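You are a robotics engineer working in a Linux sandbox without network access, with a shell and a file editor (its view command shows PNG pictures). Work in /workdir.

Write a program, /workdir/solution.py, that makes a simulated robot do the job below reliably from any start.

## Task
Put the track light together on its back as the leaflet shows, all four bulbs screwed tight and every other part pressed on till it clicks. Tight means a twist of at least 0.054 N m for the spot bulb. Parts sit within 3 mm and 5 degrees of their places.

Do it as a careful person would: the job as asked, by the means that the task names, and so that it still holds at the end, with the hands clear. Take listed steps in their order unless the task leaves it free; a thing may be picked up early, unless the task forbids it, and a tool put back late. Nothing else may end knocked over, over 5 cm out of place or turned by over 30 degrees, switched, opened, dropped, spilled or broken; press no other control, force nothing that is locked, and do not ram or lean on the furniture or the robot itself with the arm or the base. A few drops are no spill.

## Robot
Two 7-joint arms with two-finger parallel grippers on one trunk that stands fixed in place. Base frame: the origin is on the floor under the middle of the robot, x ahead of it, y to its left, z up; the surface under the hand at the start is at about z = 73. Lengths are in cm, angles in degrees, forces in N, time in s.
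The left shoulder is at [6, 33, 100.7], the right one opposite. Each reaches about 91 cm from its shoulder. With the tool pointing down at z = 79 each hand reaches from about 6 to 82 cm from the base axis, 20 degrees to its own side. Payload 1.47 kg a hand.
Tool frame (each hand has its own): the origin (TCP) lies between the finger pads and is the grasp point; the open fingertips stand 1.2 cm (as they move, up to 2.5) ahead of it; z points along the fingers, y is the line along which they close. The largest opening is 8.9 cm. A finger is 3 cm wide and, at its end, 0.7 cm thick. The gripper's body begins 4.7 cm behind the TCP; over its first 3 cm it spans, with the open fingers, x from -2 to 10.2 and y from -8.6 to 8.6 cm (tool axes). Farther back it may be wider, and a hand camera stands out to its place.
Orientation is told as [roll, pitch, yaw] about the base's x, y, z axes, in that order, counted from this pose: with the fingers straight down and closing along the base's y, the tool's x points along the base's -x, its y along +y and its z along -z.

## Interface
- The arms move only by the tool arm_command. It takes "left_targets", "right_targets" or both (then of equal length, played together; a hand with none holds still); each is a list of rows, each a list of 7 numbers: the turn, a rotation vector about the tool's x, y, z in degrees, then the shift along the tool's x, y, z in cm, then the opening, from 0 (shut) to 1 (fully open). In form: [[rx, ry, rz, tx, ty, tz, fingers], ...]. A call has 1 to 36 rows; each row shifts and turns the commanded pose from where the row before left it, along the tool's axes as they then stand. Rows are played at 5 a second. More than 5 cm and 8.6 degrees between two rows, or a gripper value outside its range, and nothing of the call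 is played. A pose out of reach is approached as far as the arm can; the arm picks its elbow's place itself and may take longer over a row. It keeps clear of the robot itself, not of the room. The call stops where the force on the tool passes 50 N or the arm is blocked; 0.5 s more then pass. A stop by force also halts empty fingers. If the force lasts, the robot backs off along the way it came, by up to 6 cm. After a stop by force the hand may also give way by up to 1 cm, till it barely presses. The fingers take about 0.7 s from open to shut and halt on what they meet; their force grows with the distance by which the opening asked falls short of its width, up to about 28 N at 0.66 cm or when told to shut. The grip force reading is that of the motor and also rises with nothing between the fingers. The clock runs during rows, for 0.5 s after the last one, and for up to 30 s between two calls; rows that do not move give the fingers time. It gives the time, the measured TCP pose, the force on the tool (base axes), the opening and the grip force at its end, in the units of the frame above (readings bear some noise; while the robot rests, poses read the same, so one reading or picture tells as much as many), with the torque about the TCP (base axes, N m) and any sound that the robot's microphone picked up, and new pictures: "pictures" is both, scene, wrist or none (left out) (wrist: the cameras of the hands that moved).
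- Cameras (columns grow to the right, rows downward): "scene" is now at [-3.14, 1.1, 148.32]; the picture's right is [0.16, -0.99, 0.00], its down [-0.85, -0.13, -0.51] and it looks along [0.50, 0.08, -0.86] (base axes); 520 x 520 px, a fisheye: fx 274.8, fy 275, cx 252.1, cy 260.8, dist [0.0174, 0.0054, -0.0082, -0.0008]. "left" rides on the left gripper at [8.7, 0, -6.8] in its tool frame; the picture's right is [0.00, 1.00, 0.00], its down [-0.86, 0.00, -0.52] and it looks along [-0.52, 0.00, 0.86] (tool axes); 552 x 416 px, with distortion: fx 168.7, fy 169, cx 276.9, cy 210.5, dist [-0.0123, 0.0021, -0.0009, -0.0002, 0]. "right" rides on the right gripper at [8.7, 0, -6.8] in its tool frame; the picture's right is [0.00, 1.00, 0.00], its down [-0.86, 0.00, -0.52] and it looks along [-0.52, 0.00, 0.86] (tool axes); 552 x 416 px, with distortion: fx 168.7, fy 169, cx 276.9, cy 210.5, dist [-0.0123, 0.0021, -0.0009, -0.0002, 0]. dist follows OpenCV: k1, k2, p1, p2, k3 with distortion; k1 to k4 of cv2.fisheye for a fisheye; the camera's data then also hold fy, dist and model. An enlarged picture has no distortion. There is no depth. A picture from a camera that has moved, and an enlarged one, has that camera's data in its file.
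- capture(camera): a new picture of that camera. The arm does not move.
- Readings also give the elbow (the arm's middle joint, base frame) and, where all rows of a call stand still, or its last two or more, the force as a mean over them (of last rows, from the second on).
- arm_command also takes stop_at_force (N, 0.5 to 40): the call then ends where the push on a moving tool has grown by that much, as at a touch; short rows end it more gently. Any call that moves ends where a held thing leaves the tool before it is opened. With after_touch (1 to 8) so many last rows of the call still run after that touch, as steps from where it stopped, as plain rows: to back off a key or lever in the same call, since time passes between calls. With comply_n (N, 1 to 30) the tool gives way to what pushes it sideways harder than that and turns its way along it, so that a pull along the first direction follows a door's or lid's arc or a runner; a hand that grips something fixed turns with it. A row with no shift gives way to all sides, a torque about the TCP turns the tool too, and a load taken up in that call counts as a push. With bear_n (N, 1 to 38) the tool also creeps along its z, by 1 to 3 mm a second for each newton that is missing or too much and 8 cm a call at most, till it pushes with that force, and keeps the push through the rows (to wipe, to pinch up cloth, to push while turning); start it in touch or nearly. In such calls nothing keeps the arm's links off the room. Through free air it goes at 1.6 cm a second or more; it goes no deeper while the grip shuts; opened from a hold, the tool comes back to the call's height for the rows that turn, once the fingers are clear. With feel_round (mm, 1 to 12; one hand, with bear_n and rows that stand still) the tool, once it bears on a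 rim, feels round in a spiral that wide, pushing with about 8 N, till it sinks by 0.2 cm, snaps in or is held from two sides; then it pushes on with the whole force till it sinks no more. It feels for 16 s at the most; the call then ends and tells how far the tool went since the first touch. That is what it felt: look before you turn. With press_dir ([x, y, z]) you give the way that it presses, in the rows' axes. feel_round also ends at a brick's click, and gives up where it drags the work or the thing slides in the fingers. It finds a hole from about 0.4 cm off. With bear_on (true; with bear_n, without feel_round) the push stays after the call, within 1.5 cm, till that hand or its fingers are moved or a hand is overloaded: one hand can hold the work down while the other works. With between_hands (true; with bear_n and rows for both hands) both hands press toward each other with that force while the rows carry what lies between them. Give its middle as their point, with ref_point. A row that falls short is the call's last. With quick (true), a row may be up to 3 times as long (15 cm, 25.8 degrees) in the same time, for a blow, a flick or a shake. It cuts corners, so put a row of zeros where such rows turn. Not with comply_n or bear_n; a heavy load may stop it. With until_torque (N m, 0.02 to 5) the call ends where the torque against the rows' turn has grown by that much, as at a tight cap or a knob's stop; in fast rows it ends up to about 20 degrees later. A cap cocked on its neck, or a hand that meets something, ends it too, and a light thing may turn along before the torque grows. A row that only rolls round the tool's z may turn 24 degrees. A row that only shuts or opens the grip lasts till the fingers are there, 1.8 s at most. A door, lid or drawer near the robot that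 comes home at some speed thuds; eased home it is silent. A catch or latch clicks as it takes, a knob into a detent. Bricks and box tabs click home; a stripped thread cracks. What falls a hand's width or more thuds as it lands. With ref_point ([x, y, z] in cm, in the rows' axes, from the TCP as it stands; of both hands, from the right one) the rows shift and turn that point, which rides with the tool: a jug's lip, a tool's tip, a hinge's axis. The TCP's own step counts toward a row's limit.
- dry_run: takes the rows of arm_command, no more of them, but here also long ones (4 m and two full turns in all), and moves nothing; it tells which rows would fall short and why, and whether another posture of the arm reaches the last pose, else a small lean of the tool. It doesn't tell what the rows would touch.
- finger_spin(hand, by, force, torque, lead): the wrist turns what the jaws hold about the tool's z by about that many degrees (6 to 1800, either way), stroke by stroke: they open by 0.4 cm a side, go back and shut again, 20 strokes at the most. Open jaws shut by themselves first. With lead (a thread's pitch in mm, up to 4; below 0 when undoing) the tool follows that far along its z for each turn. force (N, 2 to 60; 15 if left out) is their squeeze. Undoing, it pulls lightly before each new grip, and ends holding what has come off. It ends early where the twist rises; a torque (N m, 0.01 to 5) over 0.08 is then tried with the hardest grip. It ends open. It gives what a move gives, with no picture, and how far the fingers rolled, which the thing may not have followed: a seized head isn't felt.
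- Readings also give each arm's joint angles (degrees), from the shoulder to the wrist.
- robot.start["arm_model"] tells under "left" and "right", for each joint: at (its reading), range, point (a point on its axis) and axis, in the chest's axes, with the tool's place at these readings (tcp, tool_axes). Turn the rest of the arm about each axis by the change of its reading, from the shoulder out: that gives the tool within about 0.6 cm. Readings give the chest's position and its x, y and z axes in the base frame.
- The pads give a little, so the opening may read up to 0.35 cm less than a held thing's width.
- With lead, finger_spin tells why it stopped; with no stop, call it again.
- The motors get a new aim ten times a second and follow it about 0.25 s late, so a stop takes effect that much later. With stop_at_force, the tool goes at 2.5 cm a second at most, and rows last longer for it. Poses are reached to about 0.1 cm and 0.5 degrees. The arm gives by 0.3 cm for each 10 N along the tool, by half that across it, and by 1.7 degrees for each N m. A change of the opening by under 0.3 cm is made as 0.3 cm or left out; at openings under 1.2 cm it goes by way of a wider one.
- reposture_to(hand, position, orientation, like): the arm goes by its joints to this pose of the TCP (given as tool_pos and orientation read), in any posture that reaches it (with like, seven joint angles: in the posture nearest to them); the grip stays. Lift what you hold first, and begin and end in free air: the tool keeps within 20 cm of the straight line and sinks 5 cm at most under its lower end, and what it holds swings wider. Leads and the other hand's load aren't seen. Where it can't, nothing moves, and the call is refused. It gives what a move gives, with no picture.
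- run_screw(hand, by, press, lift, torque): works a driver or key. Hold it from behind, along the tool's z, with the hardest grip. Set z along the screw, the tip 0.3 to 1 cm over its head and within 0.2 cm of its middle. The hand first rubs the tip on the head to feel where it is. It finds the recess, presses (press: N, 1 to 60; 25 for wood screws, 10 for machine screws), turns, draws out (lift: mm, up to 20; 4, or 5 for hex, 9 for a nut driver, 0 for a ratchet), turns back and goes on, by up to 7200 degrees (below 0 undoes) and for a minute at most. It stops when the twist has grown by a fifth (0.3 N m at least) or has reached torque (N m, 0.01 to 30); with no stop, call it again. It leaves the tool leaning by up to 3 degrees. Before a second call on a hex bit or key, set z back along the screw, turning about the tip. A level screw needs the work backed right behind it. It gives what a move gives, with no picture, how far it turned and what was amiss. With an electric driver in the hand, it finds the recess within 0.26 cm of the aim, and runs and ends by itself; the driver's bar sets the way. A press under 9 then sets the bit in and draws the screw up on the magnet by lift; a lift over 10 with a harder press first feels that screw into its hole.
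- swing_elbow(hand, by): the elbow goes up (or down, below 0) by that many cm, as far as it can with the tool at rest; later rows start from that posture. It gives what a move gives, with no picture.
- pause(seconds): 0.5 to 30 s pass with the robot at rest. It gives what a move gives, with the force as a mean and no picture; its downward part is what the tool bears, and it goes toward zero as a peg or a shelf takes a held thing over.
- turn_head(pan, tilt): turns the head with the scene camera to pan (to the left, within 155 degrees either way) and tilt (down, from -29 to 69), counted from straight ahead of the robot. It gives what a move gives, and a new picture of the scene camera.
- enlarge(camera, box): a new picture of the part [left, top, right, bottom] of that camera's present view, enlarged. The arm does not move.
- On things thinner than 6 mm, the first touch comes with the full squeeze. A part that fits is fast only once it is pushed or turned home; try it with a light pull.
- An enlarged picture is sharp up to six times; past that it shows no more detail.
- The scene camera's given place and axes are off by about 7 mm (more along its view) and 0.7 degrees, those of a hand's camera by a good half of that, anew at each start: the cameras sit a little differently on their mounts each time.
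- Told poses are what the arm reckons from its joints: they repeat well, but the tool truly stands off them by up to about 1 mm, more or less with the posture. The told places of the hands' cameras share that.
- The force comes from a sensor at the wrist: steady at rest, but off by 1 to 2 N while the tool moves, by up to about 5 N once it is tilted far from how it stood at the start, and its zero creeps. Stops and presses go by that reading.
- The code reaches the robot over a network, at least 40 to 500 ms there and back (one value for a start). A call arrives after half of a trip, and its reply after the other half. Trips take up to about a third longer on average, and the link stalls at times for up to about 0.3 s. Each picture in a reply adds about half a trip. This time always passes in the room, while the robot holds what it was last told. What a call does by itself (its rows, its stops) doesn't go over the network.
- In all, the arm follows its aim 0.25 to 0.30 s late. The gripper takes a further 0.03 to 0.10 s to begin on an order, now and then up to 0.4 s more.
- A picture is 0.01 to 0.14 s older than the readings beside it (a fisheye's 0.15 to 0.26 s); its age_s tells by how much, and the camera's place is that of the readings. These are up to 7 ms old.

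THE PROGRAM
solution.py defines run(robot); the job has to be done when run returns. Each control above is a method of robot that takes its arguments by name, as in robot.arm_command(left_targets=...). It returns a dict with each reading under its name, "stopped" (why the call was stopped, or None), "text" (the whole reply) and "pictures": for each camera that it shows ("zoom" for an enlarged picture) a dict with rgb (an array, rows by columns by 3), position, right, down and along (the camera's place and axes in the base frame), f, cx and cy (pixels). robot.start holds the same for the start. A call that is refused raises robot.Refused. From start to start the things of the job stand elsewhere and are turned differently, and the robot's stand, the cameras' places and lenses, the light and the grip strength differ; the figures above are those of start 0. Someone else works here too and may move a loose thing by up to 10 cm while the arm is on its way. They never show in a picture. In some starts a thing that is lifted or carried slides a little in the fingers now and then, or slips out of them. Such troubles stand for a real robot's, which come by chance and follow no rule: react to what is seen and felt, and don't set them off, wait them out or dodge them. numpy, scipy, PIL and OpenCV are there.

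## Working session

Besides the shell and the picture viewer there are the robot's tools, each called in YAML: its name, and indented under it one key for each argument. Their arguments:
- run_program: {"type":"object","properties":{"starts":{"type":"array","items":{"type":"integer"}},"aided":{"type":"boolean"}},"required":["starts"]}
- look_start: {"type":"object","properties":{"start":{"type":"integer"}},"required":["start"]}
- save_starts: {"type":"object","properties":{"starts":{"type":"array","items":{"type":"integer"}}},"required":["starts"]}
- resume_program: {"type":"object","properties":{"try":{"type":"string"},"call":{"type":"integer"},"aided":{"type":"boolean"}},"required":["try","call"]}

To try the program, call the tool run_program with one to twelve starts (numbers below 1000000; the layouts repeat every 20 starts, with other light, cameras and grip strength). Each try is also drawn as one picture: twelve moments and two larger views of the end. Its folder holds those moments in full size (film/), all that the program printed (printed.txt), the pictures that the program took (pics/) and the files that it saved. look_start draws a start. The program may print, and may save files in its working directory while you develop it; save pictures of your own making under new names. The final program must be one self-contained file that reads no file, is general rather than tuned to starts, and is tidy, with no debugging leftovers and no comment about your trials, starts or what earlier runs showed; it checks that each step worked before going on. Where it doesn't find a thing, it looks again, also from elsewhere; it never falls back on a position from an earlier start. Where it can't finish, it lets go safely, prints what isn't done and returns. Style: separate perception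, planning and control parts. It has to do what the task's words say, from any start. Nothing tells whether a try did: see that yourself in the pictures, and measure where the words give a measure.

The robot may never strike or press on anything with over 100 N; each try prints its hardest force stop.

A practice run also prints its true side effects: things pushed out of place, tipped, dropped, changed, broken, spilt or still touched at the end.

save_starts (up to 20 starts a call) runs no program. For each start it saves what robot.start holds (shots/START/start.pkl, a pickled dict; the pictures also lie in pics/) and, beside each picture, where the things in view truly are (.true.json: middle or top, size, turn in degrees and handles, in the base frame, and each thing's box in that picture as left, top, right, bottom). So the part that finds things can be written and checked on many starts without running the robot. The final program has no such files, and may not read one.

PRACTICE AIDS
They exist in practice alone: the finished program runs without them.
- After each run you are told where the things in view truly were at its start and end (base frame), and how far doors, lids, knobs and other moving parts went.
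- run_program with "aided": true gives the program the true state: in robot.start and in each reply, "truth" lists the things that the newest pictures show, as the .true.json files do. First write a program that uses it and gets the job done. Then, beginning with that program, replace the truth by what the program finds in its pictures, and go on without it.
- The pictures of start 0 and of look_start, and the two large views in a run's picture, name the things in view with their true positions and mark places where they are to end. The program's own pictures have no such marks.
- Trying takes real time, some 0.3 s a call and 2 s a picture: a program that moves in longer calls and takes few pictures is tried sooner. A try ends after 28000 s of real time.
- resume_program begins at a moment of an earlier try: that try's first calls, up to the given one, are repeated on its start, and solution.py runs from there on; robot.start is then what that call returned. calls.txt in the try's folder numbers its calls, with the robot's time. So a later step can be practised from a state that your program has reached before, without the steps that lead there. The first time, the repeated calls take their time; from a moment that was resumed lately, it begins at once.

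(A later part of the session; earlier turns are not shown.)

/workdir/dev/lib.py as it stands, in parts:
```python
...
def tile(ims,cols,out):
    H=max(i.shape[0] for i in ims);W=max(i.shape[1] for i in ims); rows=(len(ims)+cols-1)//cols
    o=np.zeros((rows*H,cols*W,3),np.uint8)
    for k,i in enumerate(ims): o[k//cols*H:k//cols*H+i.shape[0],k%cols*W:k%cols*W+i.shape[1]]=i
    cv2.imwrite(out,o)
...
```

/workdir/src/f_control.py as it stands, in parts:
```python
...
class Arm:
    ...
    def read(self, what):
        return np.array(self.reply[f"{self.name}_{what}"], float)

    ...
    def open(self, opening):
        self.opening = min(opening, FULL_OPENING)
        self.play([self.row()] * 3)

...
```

run_program:
  starts: [60,61,62,63,64,65,66,67,68,69,70,71]

```text
start 60: the program ran to its end; ended at 1109 s after 534 calls; force stops 0; side effects: none; picture: runs/030_start60/film.png
truly, at the start (base frame, cm): end stop middle [70.8, 39.2, 76.2], turned -90.0 degrees; track adapter middle [54.5, 25.7, 78.8], turned -90.0 degrees; track adapter middle [54.5, -13.3, 78.8], turned -90.0 degrees; track adapter middle [54.5, -22.3, 78.8], turned -90.0 degrees; end stop middle [70.8, -35.8, 76.2], turned -90.0 degrees; lamp holder middle [45.5, 16.9, 77.2], turned -90.0 degrees; lamp holder middle [45.5, -4.1, 77.2], turned -90.0 degrees; power connector middle [63.0, 39.2, 76.2], turned -90.0 degrees; lamp holder middle [45.5, -13.5, 77.2], turned -90.0 degrees; spot bulb middle [45.5, 35.2, 78.3], turned -90.0 degrees; connector cover middle [63.5, -36.6, 76.9], turned -90.0 degrees; spot bulb middle [45.5, -22.8, 78.3], turned -90.0 degrees; spot bulb middle [45.5, -31.8, 78.3], turned -90.0 degrees; lamp shade middle [54.5, 35.2,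 77.7], turned -90.0 degrees; track adapter middle [54.5, 16.7, 78.8], turned -90.0 degrees; lamp shade middle [54.5, -3.8, 77.7], turned -90.0 degrees
truly, at the end (base frame, cm): end stop middle [65.9, 30.4, 77.6], turned -90.0 degrees; track adapter middle [65.9, 24.2, 80.2], turned -90.0 degrees; track adapter middle [66.0, -10.3, 80.2], turned -90.0 degrees; track adapter middle [66.1, -20.8, 80.2], turned -90.0 degrees; end stop middle [66.1, -27.0, 77.6], turned -90.0 degrees; lamp holder middle [65.9, 24.2, 85.2], turned -105.0 degrees; lamp holder middle [66.0, -10.3, 85.2], turned -100.0 degrees; power connector middle [66.0, 1.7, 77.6], turned -90.0 degrees; lamp holder middle [66.1, -20.8, 85.2], turned -97.0 degrees; spot bulb middle [65.9, 13.7, 88.4], turned -101.0 degrees; connector cover middle [66.0, 1.7, 77.7], turned -90.0 degrees; spot bulb middle [66.1, -20.8, 88.4], turned -97.0 degrees; spot bulb middle [66.0, -10.3, 88.4], turned -98.0 degrees; lamp shade middle [65.9, 24.2, 89.5], turned -90.0 degrees; track adapter middle [65.9, 13.7, 80.2], turned -90.0 degrees; lamp shade middle [66.0, -10.3, 89.5], turned -90.0 degrees
1109 The track light is put together.
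cpu 83 []

start 61: the program ran to its end; ended at 1340 s after 537 calls; force stops 0; side effects: none; picture: runs/030_start61/film.png
truly, at the start (base frame, cm): end stop middle [70.8, 39.2, 76.2], turned -90.0 degrees; track adapter middle [54.5, 25.7, 78.8], turned -90.0 degrees; track adapter middle [54.5, -13.3, 78.8], turned -90.0 degrees; track adapter middle [54.5, -22.3, 78.8], turned -90.0 degrees; end stop middle [70.8, -35.8, 76.2], turned -90.0 degrees; lamp holder middle [45.5, 16.9, 77.2], turned -90.0 degrees; lamp holder middle [45.5, -4.1, 77.2], turned -90.0 degrees; power connector middle [63.0, 39.2, 76.2], turned -90.0 degrees; lamp holder middle [45.5, -13.5, 77.2], turned -90.0 degrees; spot bulb middle [45.5, 35.2, 78.3], turned -90.0 degrees; connector cover middle [63.5, -36.6, 76.9], turned -90.0 degrees; spot bulb middle [45.5, -22.8, 78.3], turned -90.0 degrees; spot bulb middle [45.5, -31.8, 78.3], turned -90.0 degrees; lamp shade middle [54.5, 35.2, 77.7], turned -90.0 degrees; track adapter middle [54.5, 16.7, 78.8], turned -90.0 degrees; lamp shade middle [54.5, -3.8, 77.7], turned -90.0 degrees
truly, at the end (base frame, cm): end stop middle [65.9, 30.4, 77.6], turned -90.0 degrees; track adapter middle [65.9, 24.2, 80.2], turned -90.0 degrees; track adapter middle [65.9, -10.3, 80.2], turned -90.0 degrees; track adapter middle [65.9, -20.8, 80.2], turned -90.0 degrees; end stop middle [65.9, -27.0, 77.6], turned -90.0 degrees; lamp holder middle [65.9, 24.2, 85.2], turned -105.0 degrees; lamp holder middle [66.0, -10.3, 85.2], turned -99.0 degrees; power connector middle [65.9, 1.7, 77.6], turned -90.0 degrees; lamp holder middle [65.9, -20.8, 85.2], turned -95.0 degrees; spot bulb middle [66.0, 13.7, 88.4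], turned -109.0 degrees; connector cover middle [65.9, 1.7, 77.7], turned -90.0 degrees; spot bulb middle [65.9, -20.8, 88.4], turned -95.0 degrees; spot bulb middle [66.0, -10.3, 88.4], turned -97.0 degrees; lamp shade middle [65.9, 24.2, 89.5], turned -90.0 degrees; track adapter middle [65.9, 13.7, 80.2], turned -90.0 degrees; lamp shade middle [66.0, -10.3, 89.5], turned -90.0 degrees
1340 The track light is put together.
cpu 74 []

start 62: the program ran to its end; ended at 1171 s after 539 calls; force stops 0; side effects: none; picture: runs/030_start62/film.png
truly, at the start (base frame, cm): end stop middle [70.8, 39.2, 76.2], turned -90.0 degrees; track adapter middle [54.5, 25.7, 78.8], turned -90.0 degrees; track adapter middle [54.5, -13.3, 78.8], turned -90.0 degrees; track adapter middle [54.5, -22.3, 78.8], turned -90.0 degrees; end stop middle [70.8, -35.8, 76.2], turned -90.0 degrees; lamp holder middle [45.5, 16.9, 77.2], turned -90.0 degrees; lamp holder middle [45.5, -4.1, 77.2], turned -90.0 degrees; power connector middle [63.0, 39.2, 76.2], turned -90.0 degrees; lamp holder middle [45.5, -13.5, 77.2], turned -90.0 degrees; spot bulb middle [45.5, 35.2, 78.3], turned -90.0 degrees; connector cover middle [63.5, -36.6, 76.9], turned -90.0 degrees; spot bulb middle [45.5, -22.8, 78.3], turned -90.0 degrees; spot bulb middle [45.5, -31.8, 78.3], turned -90.0 degrees; lamp shade middle [54.5, 35.2, 77.7], turned -90.0 degrees; track adapter middle [54.5, 16.7, 78.8], turned -90.0 degrees; lamp shade middle [54.5, -3.8, 77.7], turned -90.0 degrees
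truly, at the end (base frame, cm): end stop middle [66.0, 30.4, 77.6], turned -90.0 degrees; track adapter middle [66.0, 24.2, 80.2], turned -90.0 degrees; track adapter middle [66.0, -10.3, 80.2], turned -90.0 degrees; track adapter middle [66.0, -20.8, 80.2], turned -90.0 degrees; end stop middle [66.0, -27.0, 77.6], turned -90.0 degrees; lamp holder middle [65.9, 24.2, 85.2], turned -105.0 degrees; lamp holder middle [66.0, -10.3, 85.2], turned -89.0 degrees; power connector middle [66.0, 1.7, 77.6], turned -90.0 degrees; lamp holder middle [66.0, -20.8, 85.2], turned -103.0 degrees; spot bulb middle [66.0, 13.7, 88.4], turned -118.0 degrees; connector cover middle [66.0, 1.7, 77.7], turned -90.0 degrees; spot bulb middle [66.0, -20.8, 88.4], turned -98.0 degrees; spot bulb middle [66.0, -10.3, 88.4], turned -112.0 degrees; lamp shade middle [65.9, 24.2, 89.5], turned -90.0 degrees; track adapter middle [66.0, 13.7, 80.2], turned -90.0 degrees; lamp shade middle [66.1, -10.3, 89.5], turned -90.0 degrees
1171 The track light is put together.
cpu 81 []

start 63: the program ran to its end; ended at 1561 s after 590 calls; force stops 0; side effects: none; picture: runs/030_start63/film.png
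truly, at the start (base frame, cm): end stop middle [70.8, 39.2, 76.2], turned -90.0 degrees; track adapter middle [54.5, 25.7, 78.8], turned -90.0 degrees; track adapter middle [54.5, -13.3, 78.8], turned -90.0 degrees; track adapter middle [54.5, -22.3, 78.8], turned -90.0 degrees; end stop middle [70.8, -35.8, 76.2], turned -90.0 degrees; lamp holder middle [45.5, 16.9, 77.2], turned -90.0 degrees; lamp holder middle [45.5, -4.1, 77.2], turned -90.0 degrees; power connector middle [63.0, 39.2, 76.2], turned -90.0 degrees; lamp holder middle [45.5, -13.5, 77.2], turned -90.0 degrees; spot bulb middle [45.5, 35.2, 78.3], turned -90.0 degrees; connector cover middle [63.5, -36.6, 76.9], turned -90.0 degrees; spot bulb middle [45.5, -22.8, 78.3], turned -90.0 degrees; spot bulb middle [45.5, -31.8, 78.3], turned -90.0 degrees; lamp shade middle [54.5, 35.2, 77.7], turned -90.0 degrees; track adapter middle [54.5, 16.7, 78.8], turned -90.0 degrees; lamp shade middle [54.5, -3.8, 77.7], turned -90.0 degrees
truly, at the end (base frame, cm): end stop middle [66.1, 30.4, 77.6], turned -90.0 degrees; track adapter middle [66.1, 24.2, 80.2], turned -90.0 degrees; track adapter middle [66.1, -10.3, 80.2], turned -90.0 degrees; track adapter middle [66.1, -20.8, 80.2], turned -90.0 degrees; end stop middle [66.1, -27.0, 77.6], turned -90.0 degrees; lamp holder middle [66.1, 24.2, 85.2], turned -98.0 degrees; lamp holder middle [66.1, -10.3, 85.2], turned -100.0 degrees; power connector middle [66.1, 1.7, 77.6], turned -90.0 degrees; lamp holder middle [66.1, -20.8, 85.2], turned -104.0 degrees; spot bulb middle [66.1, 13.7, 88.4], turned -103.0 degrees; connector cover middle [66.1, 1.7, 77.7], turned -90.0 degrees; spot bulb middle [66.1, -20.8, 88.4], turned -104.0 degrees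; spot bulb middle [66.1, -10.3, 88.4], turned -101.0 degrees; lamp shade middle [66.1, 24.2, 89.5], turned -89.0 degrees; track adapter middle [66.1, 13.7, 80.2], turned -90.0 degrees; lamp shade middle [66.1, -10.3, 89.5], turned -94.0 degrees
145 end stop: it isn't where it was
1561 The track light is put together.
cpu 107 []

start 64: the program ran to its end; ended at 1238 s after 532 calls; force stops 0; side effects: none; picture: runs/030_start64/film.png
truly, at the start (base frame, cm): end stop middle [70.8, 39.2, 76.2], turned -90.0 degrees; track adapter middle [54.5, 25.7, 78.8], turned -90.0 degrees; track adapter middle [54.5, -13.3, 78.8], turned -90.0 degrees; track adapter middle [54.5, -22.3, 78.8], turned -90.0 degrees; end stop middle [70.8, -35.8, 76.2], turned -90.0 degrees; lamp holder middle [45.5, 16.9, 77.2], turned -90.0 degrees; lamp holder middle [45.5, -4.1, 77.2], turned -90.0 degrees; power connector middle [63.0, 39.2, 76.2], turned -90.0 degrees; lamp holder middle [45.5, -13.5, 77.2], turned -90.0 degrees; spot bulb middle [45.5, 35.2, 78.3], turned -90.0 degrees; connector cover middle [63.5, -36.6, 76.9], turned -90.0 degrees; spot bulb middle [45.5, -22.8, 78.3], turned -90.0 degrees; spot bulb middle [45.5, -31.8, 78.3], turned -90.0 degrees; lamp shade middle [54.5, 35.2, 77.7], turned -90.0 degrees; track adapter middle [54.5, 16.7, 78.8], turned -90.0 degrees; lamp shade middle [54.5, -3.8, 77.7], turned -90.0 degrees
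truly, at the end (base frame, cm): end stop middle [65.9, 30.4, 77.6], turned -90.0 degrees; track adapter middle [65.9, 24.2, 80.2], turned -90.0 degrees; track adapter middle [66.0, -10.3, 80.2], turned -90.0 degrees; track adapter middle [66.0, -20.8, 80.2], turned -90.0 degrees; end stop middle [66.0, -27.0, 77.6], turned -90.0 degrees; lamp holder middle [65.9, 24.2, 85.2], turned -104.0 degrees; lamp holder middle [66.0, -10.3, 85.2], turned -96.0 degrees; power connector middle [65.9, 1.7, 77.6], turned -90.0 degrees; lamp holder middle [66.0, -20.8, 85.2], turned -103.0 degrees; spot bulb middle [65.9, 13.7, 88.4], turned -101.0 degrees; connector cover middle [65.9, 1.7, 77.7], turned -90.0 degrees; spot bulb middle [66.0, -20.8, 88.4], turned -100.0 degrees; spot bulb middle [66.0, -10.3, 88.4], turned -96.0 degrees; lamp shade middle [65.9, 24.2, 89.5], turned -90.0 degrees; track adapter middle [65.9, 13.7, 80.2], turned -90.0 degrees; lamp shade middle [66.0, -10.3, 89.5], turned -91.0 degrees
1237 The track light is put together.
cpu 78 []

start 65: the program ran to its end; ended at 1179 s after 531 calls; force stops 0; side effects: none; picture: runs/030_start65/film.png
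truly, at the start (base frame, cm): end stop middle [70.8, 39.2, 76.2], turned -90.0 degrees; track adapter middle [54.5, 25.7, 78.8], turned -90.0 degrees; track adapter middle [54.5, -13.3, 78.8], turned -90.0 degrees; track adapter middle [54.5, -22.3, 78.8], turned -90.0 degrees; end stop middle [70.8, -35.8, 76.2], turned -90.0 degrees; lamp holder middle [45.5, 16.9, 77.2], turned -90.0 degrees; lamp holder middle [45.5, -4.1, 77.2], turned -90.0 degrees; power connector middle [63.0, 39.2, 76.2], turned -90.0 degrees; lamp holder middle [45.5, -13.5, 77.2], turned -90.0 degrees; spot bulb middle [45.5, 35.2, 78.3], turned -90.0 degrees; connector cover middle [63.5, -36.6, 76.9], turned -90.0 degrees; spot bulb middle [45.5, -22.8, 78.3], turned -90.0 degrees; spot bulb middle [45.5, -31.8, 78.3], turned -90.0 degrees; lamp shade middle [54.5, 35.2, 77.7], turned -90.0 degrees; track adapter middle [54.5, 16.7, 78.8], turned -90.0 degrees; lamp shade middle [54.5, -3.8, 77.7], turned -90.0 degrees
truly, at the end (base frame, cm): end stop middle [66.0, 30.4, 77.6], turned -90.0 degrees; track adapter middle [66.0, 24.2, 80.2], turned -90.0 degrees; track adapter middle [66.0, -10.3, 80.2], turned -90.0 degrees; track adapter middle [66.0, -20.8, 80.2], turned -90.0 degrees; end stop middle [66.0, -27.0, 77.6], turned -90.0 degrees; lamp holder middle [66.0, 24.2, 85.2], turned -97.0 degrees; lamp holder middle [65.9, -10.3, 85.2], turned -95.0 degrees; power connector middle [66.0, 1.7, 77.6], turned -90.0 degrees; lamp holder middle [66.0, -20.8, 85.2], turned -98.0 degrees; spot bulb middle [66.0, 13.7, 88.4], turned -97.0 degrees; connector cover middle [66.0, 1.7, 77.7], turned -90.0 degrees; spot bulb middle [66.0, -20.8, 88.4], turned -96.0 degrees; spot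 bulb middle [65.9, -10.3, 88.4], turned -95.0 degrees; lamp shade middle [66.0, 24.2, 89.5], turned -90.0 degrees; track adapter middle [66.0, 13.7, 80.2], turned -90.0 degrees; lamp shade middle [65.9, -10.3, 89.5], turned -90.0 degrees
1179 The track light is put together.
cpu 77 []

start 66: the program ran to its end; ended at 1204 s after 558 calls; force stops 0; side effects: none; picture: runs/030_start66/film.png
truly, at the start (base frame, cm): end stop middle [70.8, 39.2, 76.2], turned -90.0 degrees; track adapter middle [54.5, 25.7, 78.8], turned -90.0 degrees; track adapter middle [54.5, -13.3, 78.8], turned -90.0 degrees; track adapter middle [54.5, -22.3, 78.8], turned -90.0 degrees; end stop middle [70.8, -35.8, 76.2], turned -90.0 degrees; lamp holder middle [45.5, 16.9, 77.2], turned -90.0 degrees; lamp holder middle [45.5, -4.1, 77.2], turned -90.0 degrees; power connector middle [63.0, 39.2, 76.2], turned -90.0 degrees; lamp holder middle [45.5, -13.5, 77.2], turned -90.0 degrees; spot bulb middle [45.5, 35.2, 78.3], turned -90.0 degrees; connector cover middle [63.5, -36.6, 76.9], turned -90.0 degrees; spot bulb middle [45.5, -22.8, 78.3], turned -90.0 degrees; spot bulb middle [45.5, -31.8, 78.3], turned -90.0 degrees; lamp shade middle [54.5, 35.2, 77.7], turned -90.0 degrees; track adapter middle [54.5, 16.7, 78.8], turned -90.0 degrees; lamp shade middle [54.5, -3.8, 77.7], turned -90.0 degrees
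truly, at the end (base frame, cm): end stop middle [65.9, 30.4, 77.6], turned -90.0 degrees; track adapter middle [65.9, 24.2, 80.2], turned -90.0 degrees; track adapter middle [66.0, -10.3, 80.2], turned -90.0 degrees; track adapter middle [66.0, -20.8, 80.2], turned -90.0 degrees; end stop middle [66.0, -27.0, 77.6], turned -90.0 degrees; lamp holder middle [65.9, 24.2, 85.2], turned -115.0 degrees; lamp holder middle [66.0, -10.3, 85.2], turned -99.0 degrees; power connector middle [66.0, 1.7, 77.6], turned 90.0 degrees; lamp holder middle [66.0, -20.8, 85.2], turned -99.0 degrees; spot bulb middle [66.0, 13.7, 88.4], turned -96.0 degrees; connector cover middle [66.0, 1.7, 77.7], turned -90.0 degrees; spot bulb middle [66.0, -20.8, 88.4], turned -100.0 degrees; spot bulb middle [66.0, -10.3, 88.4], turned -97.0 degrees; lamp shade middle [66.0, 24.2, 89.5], turned -90.0 degrees; track adapter middle [66.0, 13.7, 80.2], turned -89.0 degrees; lamp shade middle [66.0, -10.3, 89.5], turned -90.0 degrees
182 power connector: it isn't where it was
1204 The track light is put together.
cpu 106 []

start 67: the program ran to its end; ended at 1217 s after 543 calls; force stops 0; side effects: none; picture: runs/030_start67/film.png
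truly, at the start (base frame, cm): end stop middle [70.8, 39.2, 76.2], turned -90.0 degrees; track adapter middle [54.5, 25.7, 78.8], turned -90.0 degrees; track adapter middle [54.5, -13.3, 78.8], turned -90.0 degrees; track adapter middle [54.5, -22.3, 78.8], turned -90.0 degrees; end stop middle [70.8, -35.8, 76.2], turned -90.0 degrees; lamp holder middle [45.5, 16.9, 77.2], turned -90.0 degrees; lamp holder middle [45.5, -4.1, 77.2], turned -90.0 degrees; power connector middle [63.0, 39.2, 76.2], turned -90.0 degrees; lamp holder middle [45.5, -13.5, 77.2], turned -90.0 degrees; spot bulb middle [45.5, 35.2, 78.3], turned -90.0 degrees; connector cover middle [63.5, -36.6, 76.9], turned -90.0 degrees; spot bulb middle [45.5, -22.8, 78.3], turned -90.0 degrees; spot bulb middle [45.5, -31.8, 78.3], turned -90.0 degrees; lamp shade middle [54.5, 35.2, 77.7], turned -90.0 degrees; track adapter middle [54.5, 16.7, 78.8], turned -90.0 degrees; lamp shade middle [54.5, -3.8, 77.7], turned -90.0 degrees
truly, at the end (base frame, cm): end stop middle [65.9, 30.4, 77.6], turned -90.0 degrees; track adapter middle [65.9, 24.2, 80.2], turned -90.0 degrees; track adapter middle [65.9, -10.3, 80.2], turned -90.0 degrees; track adapter middle [66.0, -20.8, 80.2], turned -90.0 degrees; end stop middle [65.9, -27.0, 77.6], turned -90.0 degrees; lamp holder middle [66.0, 24.2, 85.2], turned -98.0 degrees; lamp holder middle [66.0, -10.3, 85.2], turned -129.0 degrees; power connector middle [65.9, 1.7, 77.6], turned -90.0 degrees; lamp holder middle [66.0, -20.8, 85.2], turned -96.0 degrees; spot bulb middle [66.0, 13.7, 88.4], turned -100.0 degrees; connector cover middle [65.9, 1.7, 77.7], turned -90.0 degrees; spot bulb middle [66.0, -20.8, 88.4], turned -96.0 degrees; spot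 bulb middle [66.0, -10.3, 88.4], turned -129.0 degrees; lamp shade middle [66.0, 24.2, 89.5], turned -90.0 degrees; track adapter middle [65.9, 13.7, 80.2], turned -90.0 degrees; lamp shade middle [66.0, -10.3, 89.5], turned -95.0 degrees
1217 The track light is put together.
cpu 76 []

start 68: the program ran to its end; ended at 1261 s after 544 calls; force stops 0; side effects: none; picture: runs/030_start68/film.png
truly, at the start (base frame, cm): end stop middle [70.8, 39.2, 76.2], turned -90.0 degrees; track adapter middle [54.5, 25.7, 78.8], turned -90.0 degrees; track adapter middle [54.5, -13.3, 78.8], turned -90.0 degrees; track adapter middle [54.5, -22.3, 78.8], turned -90.0 degrees; end stop middle [70.8, -35.8, 76.2], turned -90.0 degrees; lamp holder middle [45.5, 16.9, 77.2], turned -90.0 degrees; lamp holder middle [45.5, -4.1, 77.2], turned -90.0 degrees; power connector middle [63.0, 39.2, 76.2], turned -90.0 degrees; lamp holder middle [45.5, -13.5, 77.2], turned -90.0 degrees; spot bulb middle [45.5, 35.2, 78.3], turned -90.0 degrees; connector cover middle [63.5, -36.6, 76.9], turned -90.0 degrees; spot bulb middle [45.5, -22.8, 78.3], turned -90.0 degrees; spot bulb middle [45.5, -31.8, 78.3], turned -90.0 degrees; lamp shade middle [54.5, 35.2, 77.7], turned -90.0 degrees; track adapter middle [54.5, 16.7, 78.8], turned -90.0 degrees; lamp shade middle [54.5, -3.8, 77.7], turned -90.0 degrees
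truly, at the end (base frame, cm): end stop middle [65.9, 30.4, 77.6], turned -90.0 degrees; track adapter middle [65.9, 24.2, 80.2], turned -90.0 degrees; track adapter middle [66.0, -10.3, 80.2], turned -90.0 degrees; track adapter middle [66.0, -20.8, 80.2], turned -90.0 degrees; end stop middle [66.0, -27.0, 77.6], turned -90.0 degrees; lamp holder middle [65.9, 24.2, 85.2], turned -106.0 degrees; lamp holder middle [66.0, -10.3, 85.2], turned -102.0 degrees; power connector middle [65.9, 1.7, 77.6], turned -90.0 degrees; lamp holder middle [66.0, -20.8, 85.2], turned -116.0 degrees; spot bulb middle [65.9, 13.7, 88.4], turned -130.0 degrees; connector cover middle [65.9, 1.7, 77.7], turned -90.0 degrees; spot bulb middle [66.0, -20.8, 88.4], turned -116.0 degrees; spot bulb middle [66.0, -10.3, 88.4], turned -98.0 degrees; lamp shade middle [65.9, 24.2, 89.5], turned -90.0 degrees; track adapter middle [65.9, 13.7, 80.2], turned -90.0 degrees; lamp shade middle [66.0, -10.3, 89.5], turned -91.0 degrees
1261 The track light is put together.
cpu 77 []

start 69: the program ran to its end; ended at 1192 s after 555 calls; force stops 0; side effects: none; picture: runs/030_start69/film.png
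truly, at the start (base frame, cm): end stop middle [70.8, 39.2, 76.2], turned -90.0 degrees; track adapter middle [54.5, 25.7, 78.8], turned -90.0 degrees; track adapter middle [54.5, -13.3, 78.8], turned -90.0 degrees; track adapter middle [54.5, -22.3, 78.8], turned -90.0 degrees; end stop middle [70.8, -35.8, 76.2], turned -90.0 degrees; lamp holder middle [45.5, 16.9, 77.2], turned -90.0 degrees; lamp holder middle [45.5, -4.1, 77.2], turned -90.0 degrees; power connector middle [63.0, 39.2, 76.2], turned -90.0 degrees; lamp holder middle [45.5, -13.5, 77.2], turned -90.0 degrees; spot bulb middle [45.5, 35.2, 78.3], turned -90.0 degrees; connector cover middle [63.5, -36.6, 76.9], turned -90.0 degrees; spot bulb middle [45.5, -22.8, 78.3], turned -90.0 degrees; spot bulb middle [45.5, -31.8, 78.3], turned -90.0 degrees; lamp shade middle [54.5, 35.2, 77.7], turned -90.0 degrees; track adapter middle [54.5, 16.7, 78.8], turned -90.0 degrees; lamp shade middle [54.5, -3.8, 77.7], turned -90.0 degrees
truly, at the end (base frame, cm): end stop middle [65.8, 30.4, 77.6], turned -90.0 degrees; track adapter middle [65.8, 24.2, 80.2], turned -90.0 degrees; track adapter middle [66.1, -10.3, 80.2], turned -90.0 degrees; track adapter middle [66.1, -20.8, 80.2], turned -89.0 degrees; end stop middle [66.2, -27.0, 77.6], turned -90.0 degrees; lamp holder middle [65.8, 24.2, 85.2], turned -96.0 degrees; lamp holder middle [66.1, -10.3, 85.2], turned -105.0 degrees; power connector middle [66.0, 1.7, 77.6], turned -90.0 degrees; lamp holder middle [66.1, -20.8, 85.2], turned -101.0 degrees; spot bulb middle [65.9, 13.7, 88.4], turned -97.0 degrees; connector cover middle [66.0, 1.7, 77.7], turned -90.0 degrees; spot bulb middle [66.1, -20.8, 88.4], turned -100.0 degrees;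 spot bulb middle [66.1, -10.3, 88.4], turned -105.0 degrees; lamp shade middle [65.8, 24.2, 89.5], turned -90.0 degrees; track adapter middle [65.9, 13.7, 80.2], turned -89.0 degrees; lamp shade middle [66.1, -10.3, 89.5], turned -90.0 degrees
1192 The track light is put together.
cpu 90 []

start 70: the program ran to its end; ended at 1393 s after 543 calls; force stops 0; side effects: none; picture: runs/030_start70/film.png
truly, at the start (base frame, cm): end stop middle [70.8, 39.2, 76.2], turned -90.0 degrees; track adapter middle [54.5, 25.7, 78.8], turned -90.0 degrees; track adapter middle [54.5, -13.3, 78.8], turned -90.0 degrees; track adapter middle [54.5, -22.3, 78.8], turned -90.0 degrees; end stop middle [70.8, -35.8, 76.2], turned -90.0 degrees; lamp holder middle [45.5, 16.9, 77.2], turned -90.0 degrees; lamp holder middle [45.5, -4.1, 77.2], turned -90.0 degrees; power connector middle [63.0, 39.2, 76.2], turned -90.0 degrees; lamp holder middle [45.5, -13.5, 77.2], turned -90.0 degrees; spot bulb middle [45.5, 35.2, 78.3], turned -90.0 degrees; connector cover middle [63.5, -36.6, 76.9], turned -90.0 degrees; spot bulb middle [45.5, -22.8, 78.3], turned -90.0 degrees; spot bulb middle [45.5, -31.8, 78.3], turned -90.0 degrees; lamp shade middle [54.5, 35.2, 77.7], turned -90.0 degrees; track adapter middle [54.5, 16.7, 78.8], turned -90.0 degrees; lamp shade middle [54.5, -3.8, 77.7], turned -90.0 degrees
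truly, at the end (base frame, cm): end stop middle [66.0, 30.4, 77.6], turned -90.0 degrees; track adapter middle [66.0, 24.2, 80.2], turned -90.0 degrees; track adapter middle [66.0, -10.3, 80.2], turned -90.0 degrees; track adapter middle [66.0, -20.8, 80.2], turned -90.0 degrees; end stop middle [66.0, -27.0, 77.6], turned -90.0 degrees; lamp holder middle [66.0, 24.2, 85.2], turned -95.0 degrees; lamp holder middle [66.0, -10.3, 85.2], turned -124.0 degrees; power connector middle [66.0, 1.7, 77.6], turned -90.0 degrees; lamp holder middle [66.0, -20.8, 85.2], turned -112.0 degrees; spot bulb middle [66.0, 13.7, 88.4], turned -105.0 degrees; connector cover middle [66.0, 1.7, 77.7], turned -90.0 degrees; spot bulb middle [66.0, -20.8, 88.4], turned -112.0 degrees; spot bulb middle [66.0, -10.3, 88.4], turned -123.0 degrees; lamp shade middle [66.0, 24.2, 89.5], turned -91.0 degrees; track adapter middle [66.0, 13.7, 80.2], turned -90.0 degrees; lamp shade middle [66.0, -10.3, 89.5], turned -90.0 degrees
1392 The track light is put together.
cpu 78 []

start 71: the program ran to its end; ended at 1352 s after 537 calls; force stops 0; side effects: none; picture: runs/030_start71/film.png
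truly, at the start (base frame, cm): end stop middle [70.8, 39.2, 76.2], turned -90.0 degrees; track adapter middle [54.5, 25.7, 78.8], turned -90.0 degrees; track adapter middle [54.5, -13.3, 78.8], turned -90.0 degrees; track adapter middle [54.5, -22.3, 78.8], turned -90.0 degrees; end stop middle [70.8, -35.8, 76.2], turned -90.0 degrees; lamp holder middle [45.5, 16.9, 77.2], turned -90.0 degrees; lamp holder middle [45.5, -4.1, 77.2], turned -90.0 degrees; power connector middle [63.0, 39.2, 76.2], turned -90.0 degrees; lamp holder middle [45.5, -13.5, 77.2], turned -90.0 degrees; spot bulb middle [45.5, 35.2, 78.3], turned -90.0 degrees; connector cover middle [63.5, -36.6, 76.9], turned -90.0 degrees; spot bulb middle [45.5, -22.8, 78.3], turned -90.0 degrees; spot bulb middle [45.5, -31.8, 78.3], turned -90.0 degrees; lamp shade middle [54.5, 35.2, 77.7], turned -90.0 degrees; track adapter middle [54.5, 16.7, 78.8], turned -90.0 degrees; lamp shade middle [54.5, -3.8, 77.7], turned -90.0 degrees
truly, at the end (base frame, cm): end stop middle [65.9, 30.3, 77.6], turned -90.0 degrees; track adapter middle [65.9, 24.1, 80.2], turned -90.0 degrees; track adapter middle [66.0, -10.4, 80.2], turned -90.0 degrees; track adapter middle [66.0, -20.9, 80.2], turned -90.0 degrees; end stop middle [66.1, -27.1, 77.6], turned -90.0 degrees; lamp holder middle [65.9, 24.1, 85.2], turned -103.0 degrees; lamp holder middle [66.0, -10.4, 85.2], turned -110.0 degrees; power connector middle [66.0, 1.6, 77.6], turned -90.0 degrees; lamp holder middle [66.0, -20.9, 85.2], turned -97.0 degrees; spot bulb middle [66.0, 13.6, 88.4], turned -101.0 degrees; connector cover middle [66.0, 1.6, 77.7], turned -90.0 degrees; spot bulb middle [66.0, -20.9, 88.4], turned -97.0 degrees;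 spot bulb middle [66.0, -10.4, 88.4], turned -109.0 degrees; lamp shade middle [65.9, 24.1, 89.5], turned -90.0 degrees; track adapter middle [65.9, 13.6, 80.2], turned -90.0 degrees; lamp shade middle [66.0, -10.4, 89.5], turned -90.0 degrees
1352 The track light is put together.
cpu 79 []
```

```bash
cd /workdir; for s in 60 61 62 63 64 65 66 67 68 69 70 71; do echo $s twist $(grep '< tighten' runs/030_start$s/log.txt | awk '{print $NF}') press $(grep -c '< press_home.*True' runs/030_start$s/log.txt)/$(grep -c '< press_home' runs/030_start$s/log.txt) insert $(grep -c '< insert.*-> True' runs/030_start$s/log.txt)/$(grep -c '< insert' runs/030_start$s/log.txt) straddle $(grep -c '< straddle.*True' runs/030_start$s/log.txt)/$(grep -c '< straddle' runs/030_start$s/log.txt) reach $(grep -c 'out of reach' runs/030_start$s/log.txt) leant $(grep -c leant runs/030_start$s/log.txt); done; grep -v '   \. ' runs/030_start66/log.txt | grep 'connector' | cut -c1-200 | head -24;  grep -v '   \. ' runs/030_start63/log.txt | grep 'end stop' | cut -c1-200 | head -24
```

```text
60 twist 0.08 0.08 0.08 0.09 press 16/16 insert 20/20 straddle 20/20 reach 0 leant 0
61 twist 0.09 0.08 0.08 0.08 press 16/16 insert 20/20 straddle 20/20 reach 0 leant 0
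62 twist 0.09 0.09 0.08 0.09 press 16/16 insert 20/20 straddle 20/20 reach 0 leant 0
63 twist 0.09 0.08 0.08 0.08 press 16/16 insert 20/20 straddle 21/21 reach 0 leant 0
64 twist 0.09 0.09 0.08 0.08 press 16/16 insert 20/20 straddle 20/20 reach 0 leant 0
65 twist 0.09 0.09 0.09 0.09 press 16/16 insert 20/20 straddle 20/20 reach 0 leant 0
66 twist 0.08 0.08 0.08 0.08 press 16/16 insert 20/20 straddle 21/21 reach 0 leant 0
67 twist 0.09 0.08 0.08 0.08 press 16/16 insert 20/20 straddle 20/20 reach 0 leant 0
68 twist 0.09 0.09 0.09 0.07 press 16/16 insert 20/20 straddle 20/20 reach 0 leant 0
69 twist 0.09 0.08 0.08 0.09 press 16/16 insert 20/20 straddle 20/20 reach 0 leant 0
70 twist 0.10 0.08 0.09 0.08 press 16/16 insert 20/20 straddle 20/20 reach 0 leant 0
71 twist 0.09 0.08 0.08 0.09 press 16/16 insert 20/20 straddle 20/20 reach 0 leant 0
  83.2 #55    find_upright power connector -> (<63.08 39.24 74.75 y90.1 t-0.0,0.0> m=0.65 <54.58 -13.85 74.94 y89.7 t0.0,-0.0> m=0.46 <62.11 5.36 74.75 y90.6 t-0.0,-0.0> m=0.46 <61.99 -1.92 74.89 y94.
 175.7 #97 ===== install power connector<63.08 39.24 74.75 y90.1 t-0.0,0.0> 0.00
 182.0 #100    find_upright power connector -> (<62.40 41.08 74.80 y0.2 t0.0,-0.0> m=0.28)
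 182.0 #100    refine_standing power connector -> <63.51 40.48 74.79 y90.2 t-0.0,0.0> m=0.16 chg [0.43 1.24 0.04]
 182.0 #100    refine_standing power connector -> <62.40 41.08 74.80 y0.3 t0.0,-0.0> m=0.28 chg [0.00 -0.00 0.00]
 182.0 #100    find_again power connector -> <62.40 41.08 74.80 y0.3 t0.0,-0.0> m=0.28
 182.0 #100 PRINT power connector: it isn't where it was
 182.0 #100 >>> search power connector
 189.5 #104    find_anyhow power connector [63.08 39.24 74.81] 3 -> (([61.36 33.21 76.12] [0.01 -0.01 1.00] 0.85) ([61.36 33.21 76.12] [0.01 -0.01 1.00] 0.85) ([61.36 33.19 76.12] [0.01 0.01 1.00] 0.8
 213.7 #108    find_anyhow power connector [61.36 33.21 74.81] 1 -> (([61.35 33.18 76.15] [-0.00 0.00 1.00] 0.81) ([61.35 33.18 76.15] [-0.00 0.00 1.00] 0.81) ([61.35 33.18 76.15] [-0.00 0.00 1.00] 0.
 213.7 #108 >>> pick_up power connector<61.35 33.18 74.77 y89.2 t0.0,0.0>
 228.2 #111    find_upright power connector -> (<61.30 33.18 74.75 y89.2 t-0.0,-0.0> m=0.77)
 228.2 #111    refine_standing power connector -> <61.30 33.18 74.75 y89.1 t-0.0,-0.0> m=0.79 chg [-0.06 -0.00 -0.02]
 228.2 #111    refine_standing power connector -> <61.29 33.18 74.74 y89.1 t-0.0,-0.0> m=0.79 chg [-0.00 0.00 -0.00]
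 228.2 #111    find_again power connector -> <61.29 33.18 74.74 y89.1 t-0.0,-0.0> m=0.79
 231.7 #114    refine_standing power connector -> <61.29 33.17 74.75 y89.2 t-0.0,-0.0> m=0.77 chg [-0.00 -0.01 0.00]
 231.7 #114 < straddle power connector<61.29 33.17 74.75 y89.2 t-0.0,-0.0> grip<61.29 33.18 78.64 y179.1 t0.0,0.0> 4.40/6.00 -> True
 250.8 #120 ===== install power connector<70.49 38.56 74.81 y-0.0 t0.0,0.0> 0.00
 254.3 #122    find_upright power connector -> (<70.52 38.58 74.76 y0.3 t0.0,-0.0> m=0.83)
 254.3 #122    refine_standing power connector -> <70.51 38.58 74.75 y0.3 t0.0,-0.0> m=0.83 chg [0.02 0.02 -0.06]
 254.3 #122    refine_standing power connector -> <70.50 38.58 74.74 y0.3 t0.0,-0.0> m=0.83 chg [-0.02 -0.00 -0.02]
 254.3 #122    find_again power connector -> <70.50 38.58 74.74 y0.3 t0.0,-0.0> m=0.83
 257.7 #125    refine_standing power connector -> <70.50 38.57 74.76 y0.2 t0.0,-0.0> m=0.84 chg [-0.01 -0.01 0.02]
 257.7 #125 < straddle power connector<70.50 38.57 74.76 y0.2 t0.0,-0.0> grip<70.50 38.58 78.69 y-179.7 t0.0,0.0> 3.20/4.80 -> True
 112.1 #55    find_upright end stop -> (<70.88 39.18 74.65 y89.6 t0.0,-0.0> m=0.55 <70.81 -35.73 74.74 y90.9 t0.0,-0.0> m=0.48 <54.61 -20.69 74.88 y88.4 t-0.0,0.0> m=0.48 <54.51 -24.08 74.79 y91.0 t-0
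 112.1 #55 ===== install end stop<70.81 -35.73 74.74 y90.9 t0.0,-0.0> -28.70
 144.6 #58    find_upright end stop -> (<71.58 -36.10 74.74 y-0.2 t0.0,-0.0> m=0.32)
 144.6 #58    refine_standing end stop -> <70.14 -36.67 74.74 y94.2 t0.0,-0.0> m=0.30 chg [-0.67 -0.94 -0.01]
 144.6 #58    refine_standing end stop -> <71.58 -36.10 74.75 y-0.2 t0.0,-0.0> m=0.32 chg [-0.00 0.00 0.00]
 144.6 #58    find_again end stop -> <71.58 -36.10 74.75 y-0.2 t0.0,-0.0> m=0.32
 144.6 #58 PRINT end stop: it isn't where it was
 144.6 #58 >>> search end stop
 153.3 #62    find_anyhow end stop [70.81 -35.73 74.80] 3 -> (([70.18 -38.00 76.02] [-0.09 1.00 -0.01] 0.66) ([70.18 -38.00 76.02] [-0.09 1.00 -0.01] 0.66) ([70.18 -38.00 76.02] [-0.09 1.00 -0.01] 0.6
 173.8 #66    find_anyhow end stop [70.18 -38.00 74.80] 1 -> (([70.24 -38.00 75.99] [-0.10 0.99 -0.00] 0.63) ([70.24 -38.00 75.99] [-0.10 0.99 -0.00] 0.63) ([70.24 -38.00 75.99] [-0.10 0.99 -0.00] 0.6
 182.1 #67 ===== install end stop<70.88 39.18 74.65 y89.6 t0.0,-0.0> 28.70
 189.2 #70    find_upright end stop -> (<70.81 39.31 74.69 y89.9 t0.0,0.0> m=0.89)
 189.2 #70    refine_standing end stop -> <70.82 39.31 74.69 y89.8 t0.0,0.0> m=0.90 chg [-0.06 0.13 0.04]
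 189.2 #70    refine_standing end stop -> <70.82 39.31 74.69 y89.8 t0.0,0.0> m=0.90 chg [0.00 -0.00 0.01]
 189.2 #70    find_again end stop -> <70.82 39.31 74.69 y89.8 t0.0,0.0> m=0.90
 193.8 #73    refine_standing end stop -> <70.85 39.33 74.69 y90.0 t0.0,0.0> m=0.82 chg [0.04 0.02 -0.00]
 193.8 #73 < straddle end stop<70.85 39.33 74.69 y90.0 t0.0,0.0> grip<70.82 39.31 78.68 y89.8 t0.0,0.0> 3.50/5.10 -> True
 201.4 #76    refine_held end stop -> <66.13 33.93 84.07 y89.6 t0.0,-0.0> m=0.77 chg [-0.00 0.01 -0.05]
 226.2 #87    refine_standing end stop -> <66.00 30.49 76.09 y90.2 t0.0,-0.1> m=0.91 chg [-0.02 0.04 -0.06]
 226.2 #87 < inspect end stop<66.00 30.49 76.09 y90.2 t0.0,-0.1> <66.03 30.45 76.15 y89.8 t0.0,0.0> -> True [-0.02 0.04 -0.06]
 226.2 #87 >>> pick_up end stop<70.38 -39.39 76.00 y96.0 t-6.0,84.0>
 238.3 #91    find_again end stop -> <70.39 -39.41 76.04 y95.9 t-5.9,84.1> m=0.88
 243.0 #94    refine_freely end stop <70.39 -39.41 76.04 y95.9 t-5.9,84.1> -> <70.38 -39.41 76.06 y95.8 t-5.8,84.0> m=0.89 chg [-0.01 0.01 0.02] [-0.25 -0.05 -0.02] each (0.89)
 243.0 #94 < straddle end stop<70.38 -39.41 76.06 y95.8 t-5.8,84.0> grip<70.33 -38.78 77.64 y-84.1 t0.0,0.0> 3.50/4.20 -> True
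```

View /workdir/runs/030_start66/film.png

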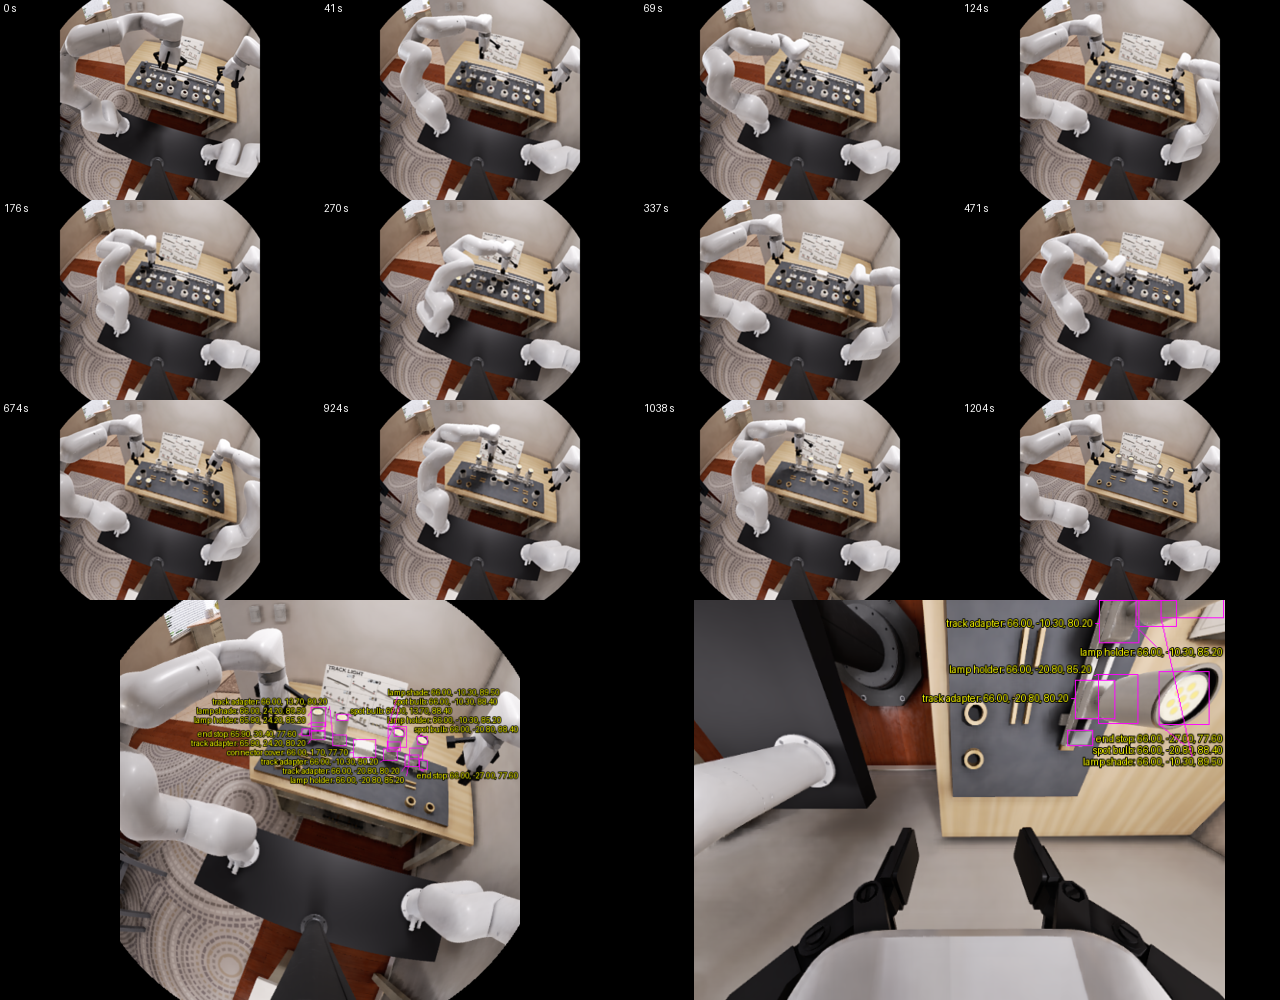

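```bash
cd /workdir; ls runs/030_start66/pics | sed -n '1,6p'; ls runs/030_start66/pics | grep -E '^(12[0-9])' | head; sed -n 1,60p dev/lib.py
```

```text
000_left.json
000_left.png
000_right.json
000_right.png
000_scene.json
000_scene.png
122_zoom.json
122_zoom.png
125_zoom.json
125_zoom.png
127_zoom.json
127_zoom.png
import pickle,glob,sys,time
for f in sorted(glob.glob('/workdir/src/[a-e]_*.py')): exec(compile(open(f).read(),f,'exec'))
np.set_printoptions(precision=3,suppress=True,linewidth=170)
MOUNTS=pickle.load(open('/workdir/dev/mounts15.pkl','rb'))
def mnt(d): return shift(*d[:3])@turn(*d[3:])
def V15(s,name):
    p=pickle.load(open(f'/workdir/runs/015_start{s}/{name}.pkl','rb')); return View(p,mnt(MOUNTS[s,name[0]]))
def overlay(view,shape,pose,scale=1.0,im=None,col=None):
    if im is None: im=cv2.resize(view.picture['rgb'][:,:,::-1],None,fx=scale,fy=scale,interpolation=cv2.INTER_CUBIC).copy()
    P,T,W=view.outline(shape,pose)
    for (u,v),w in zip(view.project(carry(pose,P)),W):
        cv2.circle(im,(int(((u+.5)*scale-.5)*16),int(((v+.5)*scale-.5)*16)),14,col or ((0,255,0) if w>0.9 else (255,0,255)),-1,cv2.LINE_AA,4)
    return im
def crop(view,im,shape,pose,scale,size=400):
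    P,T,W=view.outline(shape,pose); uv=view.project(carry(pose,P))*scale
    a=np.maximum(uv.min(0)-15,0).astype(int); b=(uv.max(0)+15).astype(int); c=im[a[1]:b[1],a[0]:b[0]]
    k=size/max(c.shape[:2]); return cv2.resize(c,None,fx=k,fy=k,interpolation=cv2.INTER_AREA)
def tile(ims,cols,out):
    H=max(i.shape[0] for i in ims);W=max(i.shape[1] for i in ims); rows=(len(ims)+cols-1)//cols
    o=np.zeros((rows*H,cols*W,3),np.uint8)
    for k,i in enumerate(ims): o[k//cols*H:k//cols*H+i.shape[0],k%cols*W:k%cols*W+i.shape[1]]=i
    cv2.imwrite(out,o)
def desc(p): return np.r_[p[:3,3],yaw_of(p),tilt_of(p)]
import json
KINDS={k.name:k for k in (TRACK,)+LEAFLET_ORDER}
def loadpic(run,n):
    calls=[int(l.split()[0]) for l in open(f'/workdir/runs/{run}/calls.txt') if 'enlarge' in l]
    f=sorted(glob.glob(f'/workdir/runs/{run}/pics/*_zoom.json'),key=lambda f:int(f.split('/')[-1].split('_')[0]))[calls.index(n)]; p=json.load(open(f))
    p={k:(np.array(v) if isinstance(v,list) else v) for k,v in p.items()}; p['rgb']=cv2.imread(f[:-5]+'.png')[:,:,::-1].copy(); return p
def recs(run): return pickle.load(open(f'/workdir/runs/{run}/rec.pkl','rb'))
def recview(run,r,i=0,w=None):
    n,m,bl=r['views'][i]; k=KINDS[r['kind']]
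    v=View(loadpic(run,n),m); v.tool=bl[-1]
    v.blockers=[(gripper_shape(w or (k.size[1]+(0 if r['fn']=='refine_held' else 1.6) if k is not TRACK else 3.3)),bl[-1])]
    return v
def showrecs(items,cols=3,out='/tmp/m.png',size=500):
    ims=[]
    for run,n in items:
        r=max((r for r in recs(run) if r['views'][0][0]==n),key=lambda r:r['out'][0][1]); v=recview(run,r); k=KINDS[r['kind']]
        im=overlay(v,k.shape,r['out'][0][0],1.5); im=cv2.resize(im,(size,size*im.shape[0]//im.shape[1]),interpolation=cv2.INTER_AREA)
        cv2.putText(im,f'{run[-8:]} #{n} {r["fn"]} {r["out"][0][1]:.2f}',(5,15),0,0.5,(0,255,255),1); ims.append(im)
    tile(ims,cols,out)
def showall(items,cols=3,out='/tmp/m.png',size=500,raw=False):
    """items: (run, first view's call number); shows every view of the last record with that first view"""
    ims=[]
    for run,n in items:
        r=[r for r in recs(run) if r['views'][0][0]==n][-1]; k=KINDS[r['kind']]
        for i in range(len(r['views'])):
            v=recview(run,r,i)
            for o in ([False,True] if raw else [True]):
                im=overlay(v,k.shape,r['out'][0][0],1.5) if o else v.picture['rgb'][:,:,::-1].copy(); im=cv2.resize(im,(size,size*im.shape[0]//im.shape[1]),interpolation=cv2.INTER_AREA)
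                cv2.putText(im,f'{run[-8:]} #{r["views"][i][0]} {r["fn"]} {r["out"][0][1]:.2f}',(5,15),0,0.5,(0,255,255),1); ims.append(im)
    tile(ims,cols,out)
LAY=[(BULB,45.5,y) for y in (35.2,26.2,-22.8,-31.8)]+[(HOLDER,45.5,y) for y in (16.9,7.5,-4.1,-13.5)]+[(SHADE,54.5,y) for y in (35.2,7.2,-3.8,-31.8)]+[(ADAPTER,54.5,y) for y in (25.7,16.7,-13.3,-22.3)]+[(CONNECTOR,63,39.2),(STOP,70.8,39.2),(STOP,70.8,-35.8),(COVER,63.5,-36.6)]
def kind_at(p):
    x,y,z=p[:3,3]
    if abs(x-66)<.6 and abs(y-1.7)<.5 and z<75.1: return TRACK
    if abs(x-66)<.6 and z>75.2:
        if z>86: return SHADE
        if z>84: return BULB
```

```bash
cd /workdir; python3 -c "
exec(open('dev/lib.py').read())
ims=[cv2.resize(cv2.imread(f'runs/030_start66/pics/{n}_zoom.png'),(520,392)) for n in (122,125)]
tile(ims,2,'/tmp/m.png')"; ls pics | head -20; ls runs | head -20
```

```text
all.png
m1.png
m2.png
m3.png
s0.png
002_start1
003_start0
004_start0
005_start0
006_start0
007_start0
008_start0
009_start0
010_start0
011_start0
012_start0
013_start0
014_start0
014_start1
014_start2
014_start3
015_start0
015_start14
015_start5
015_start9
```

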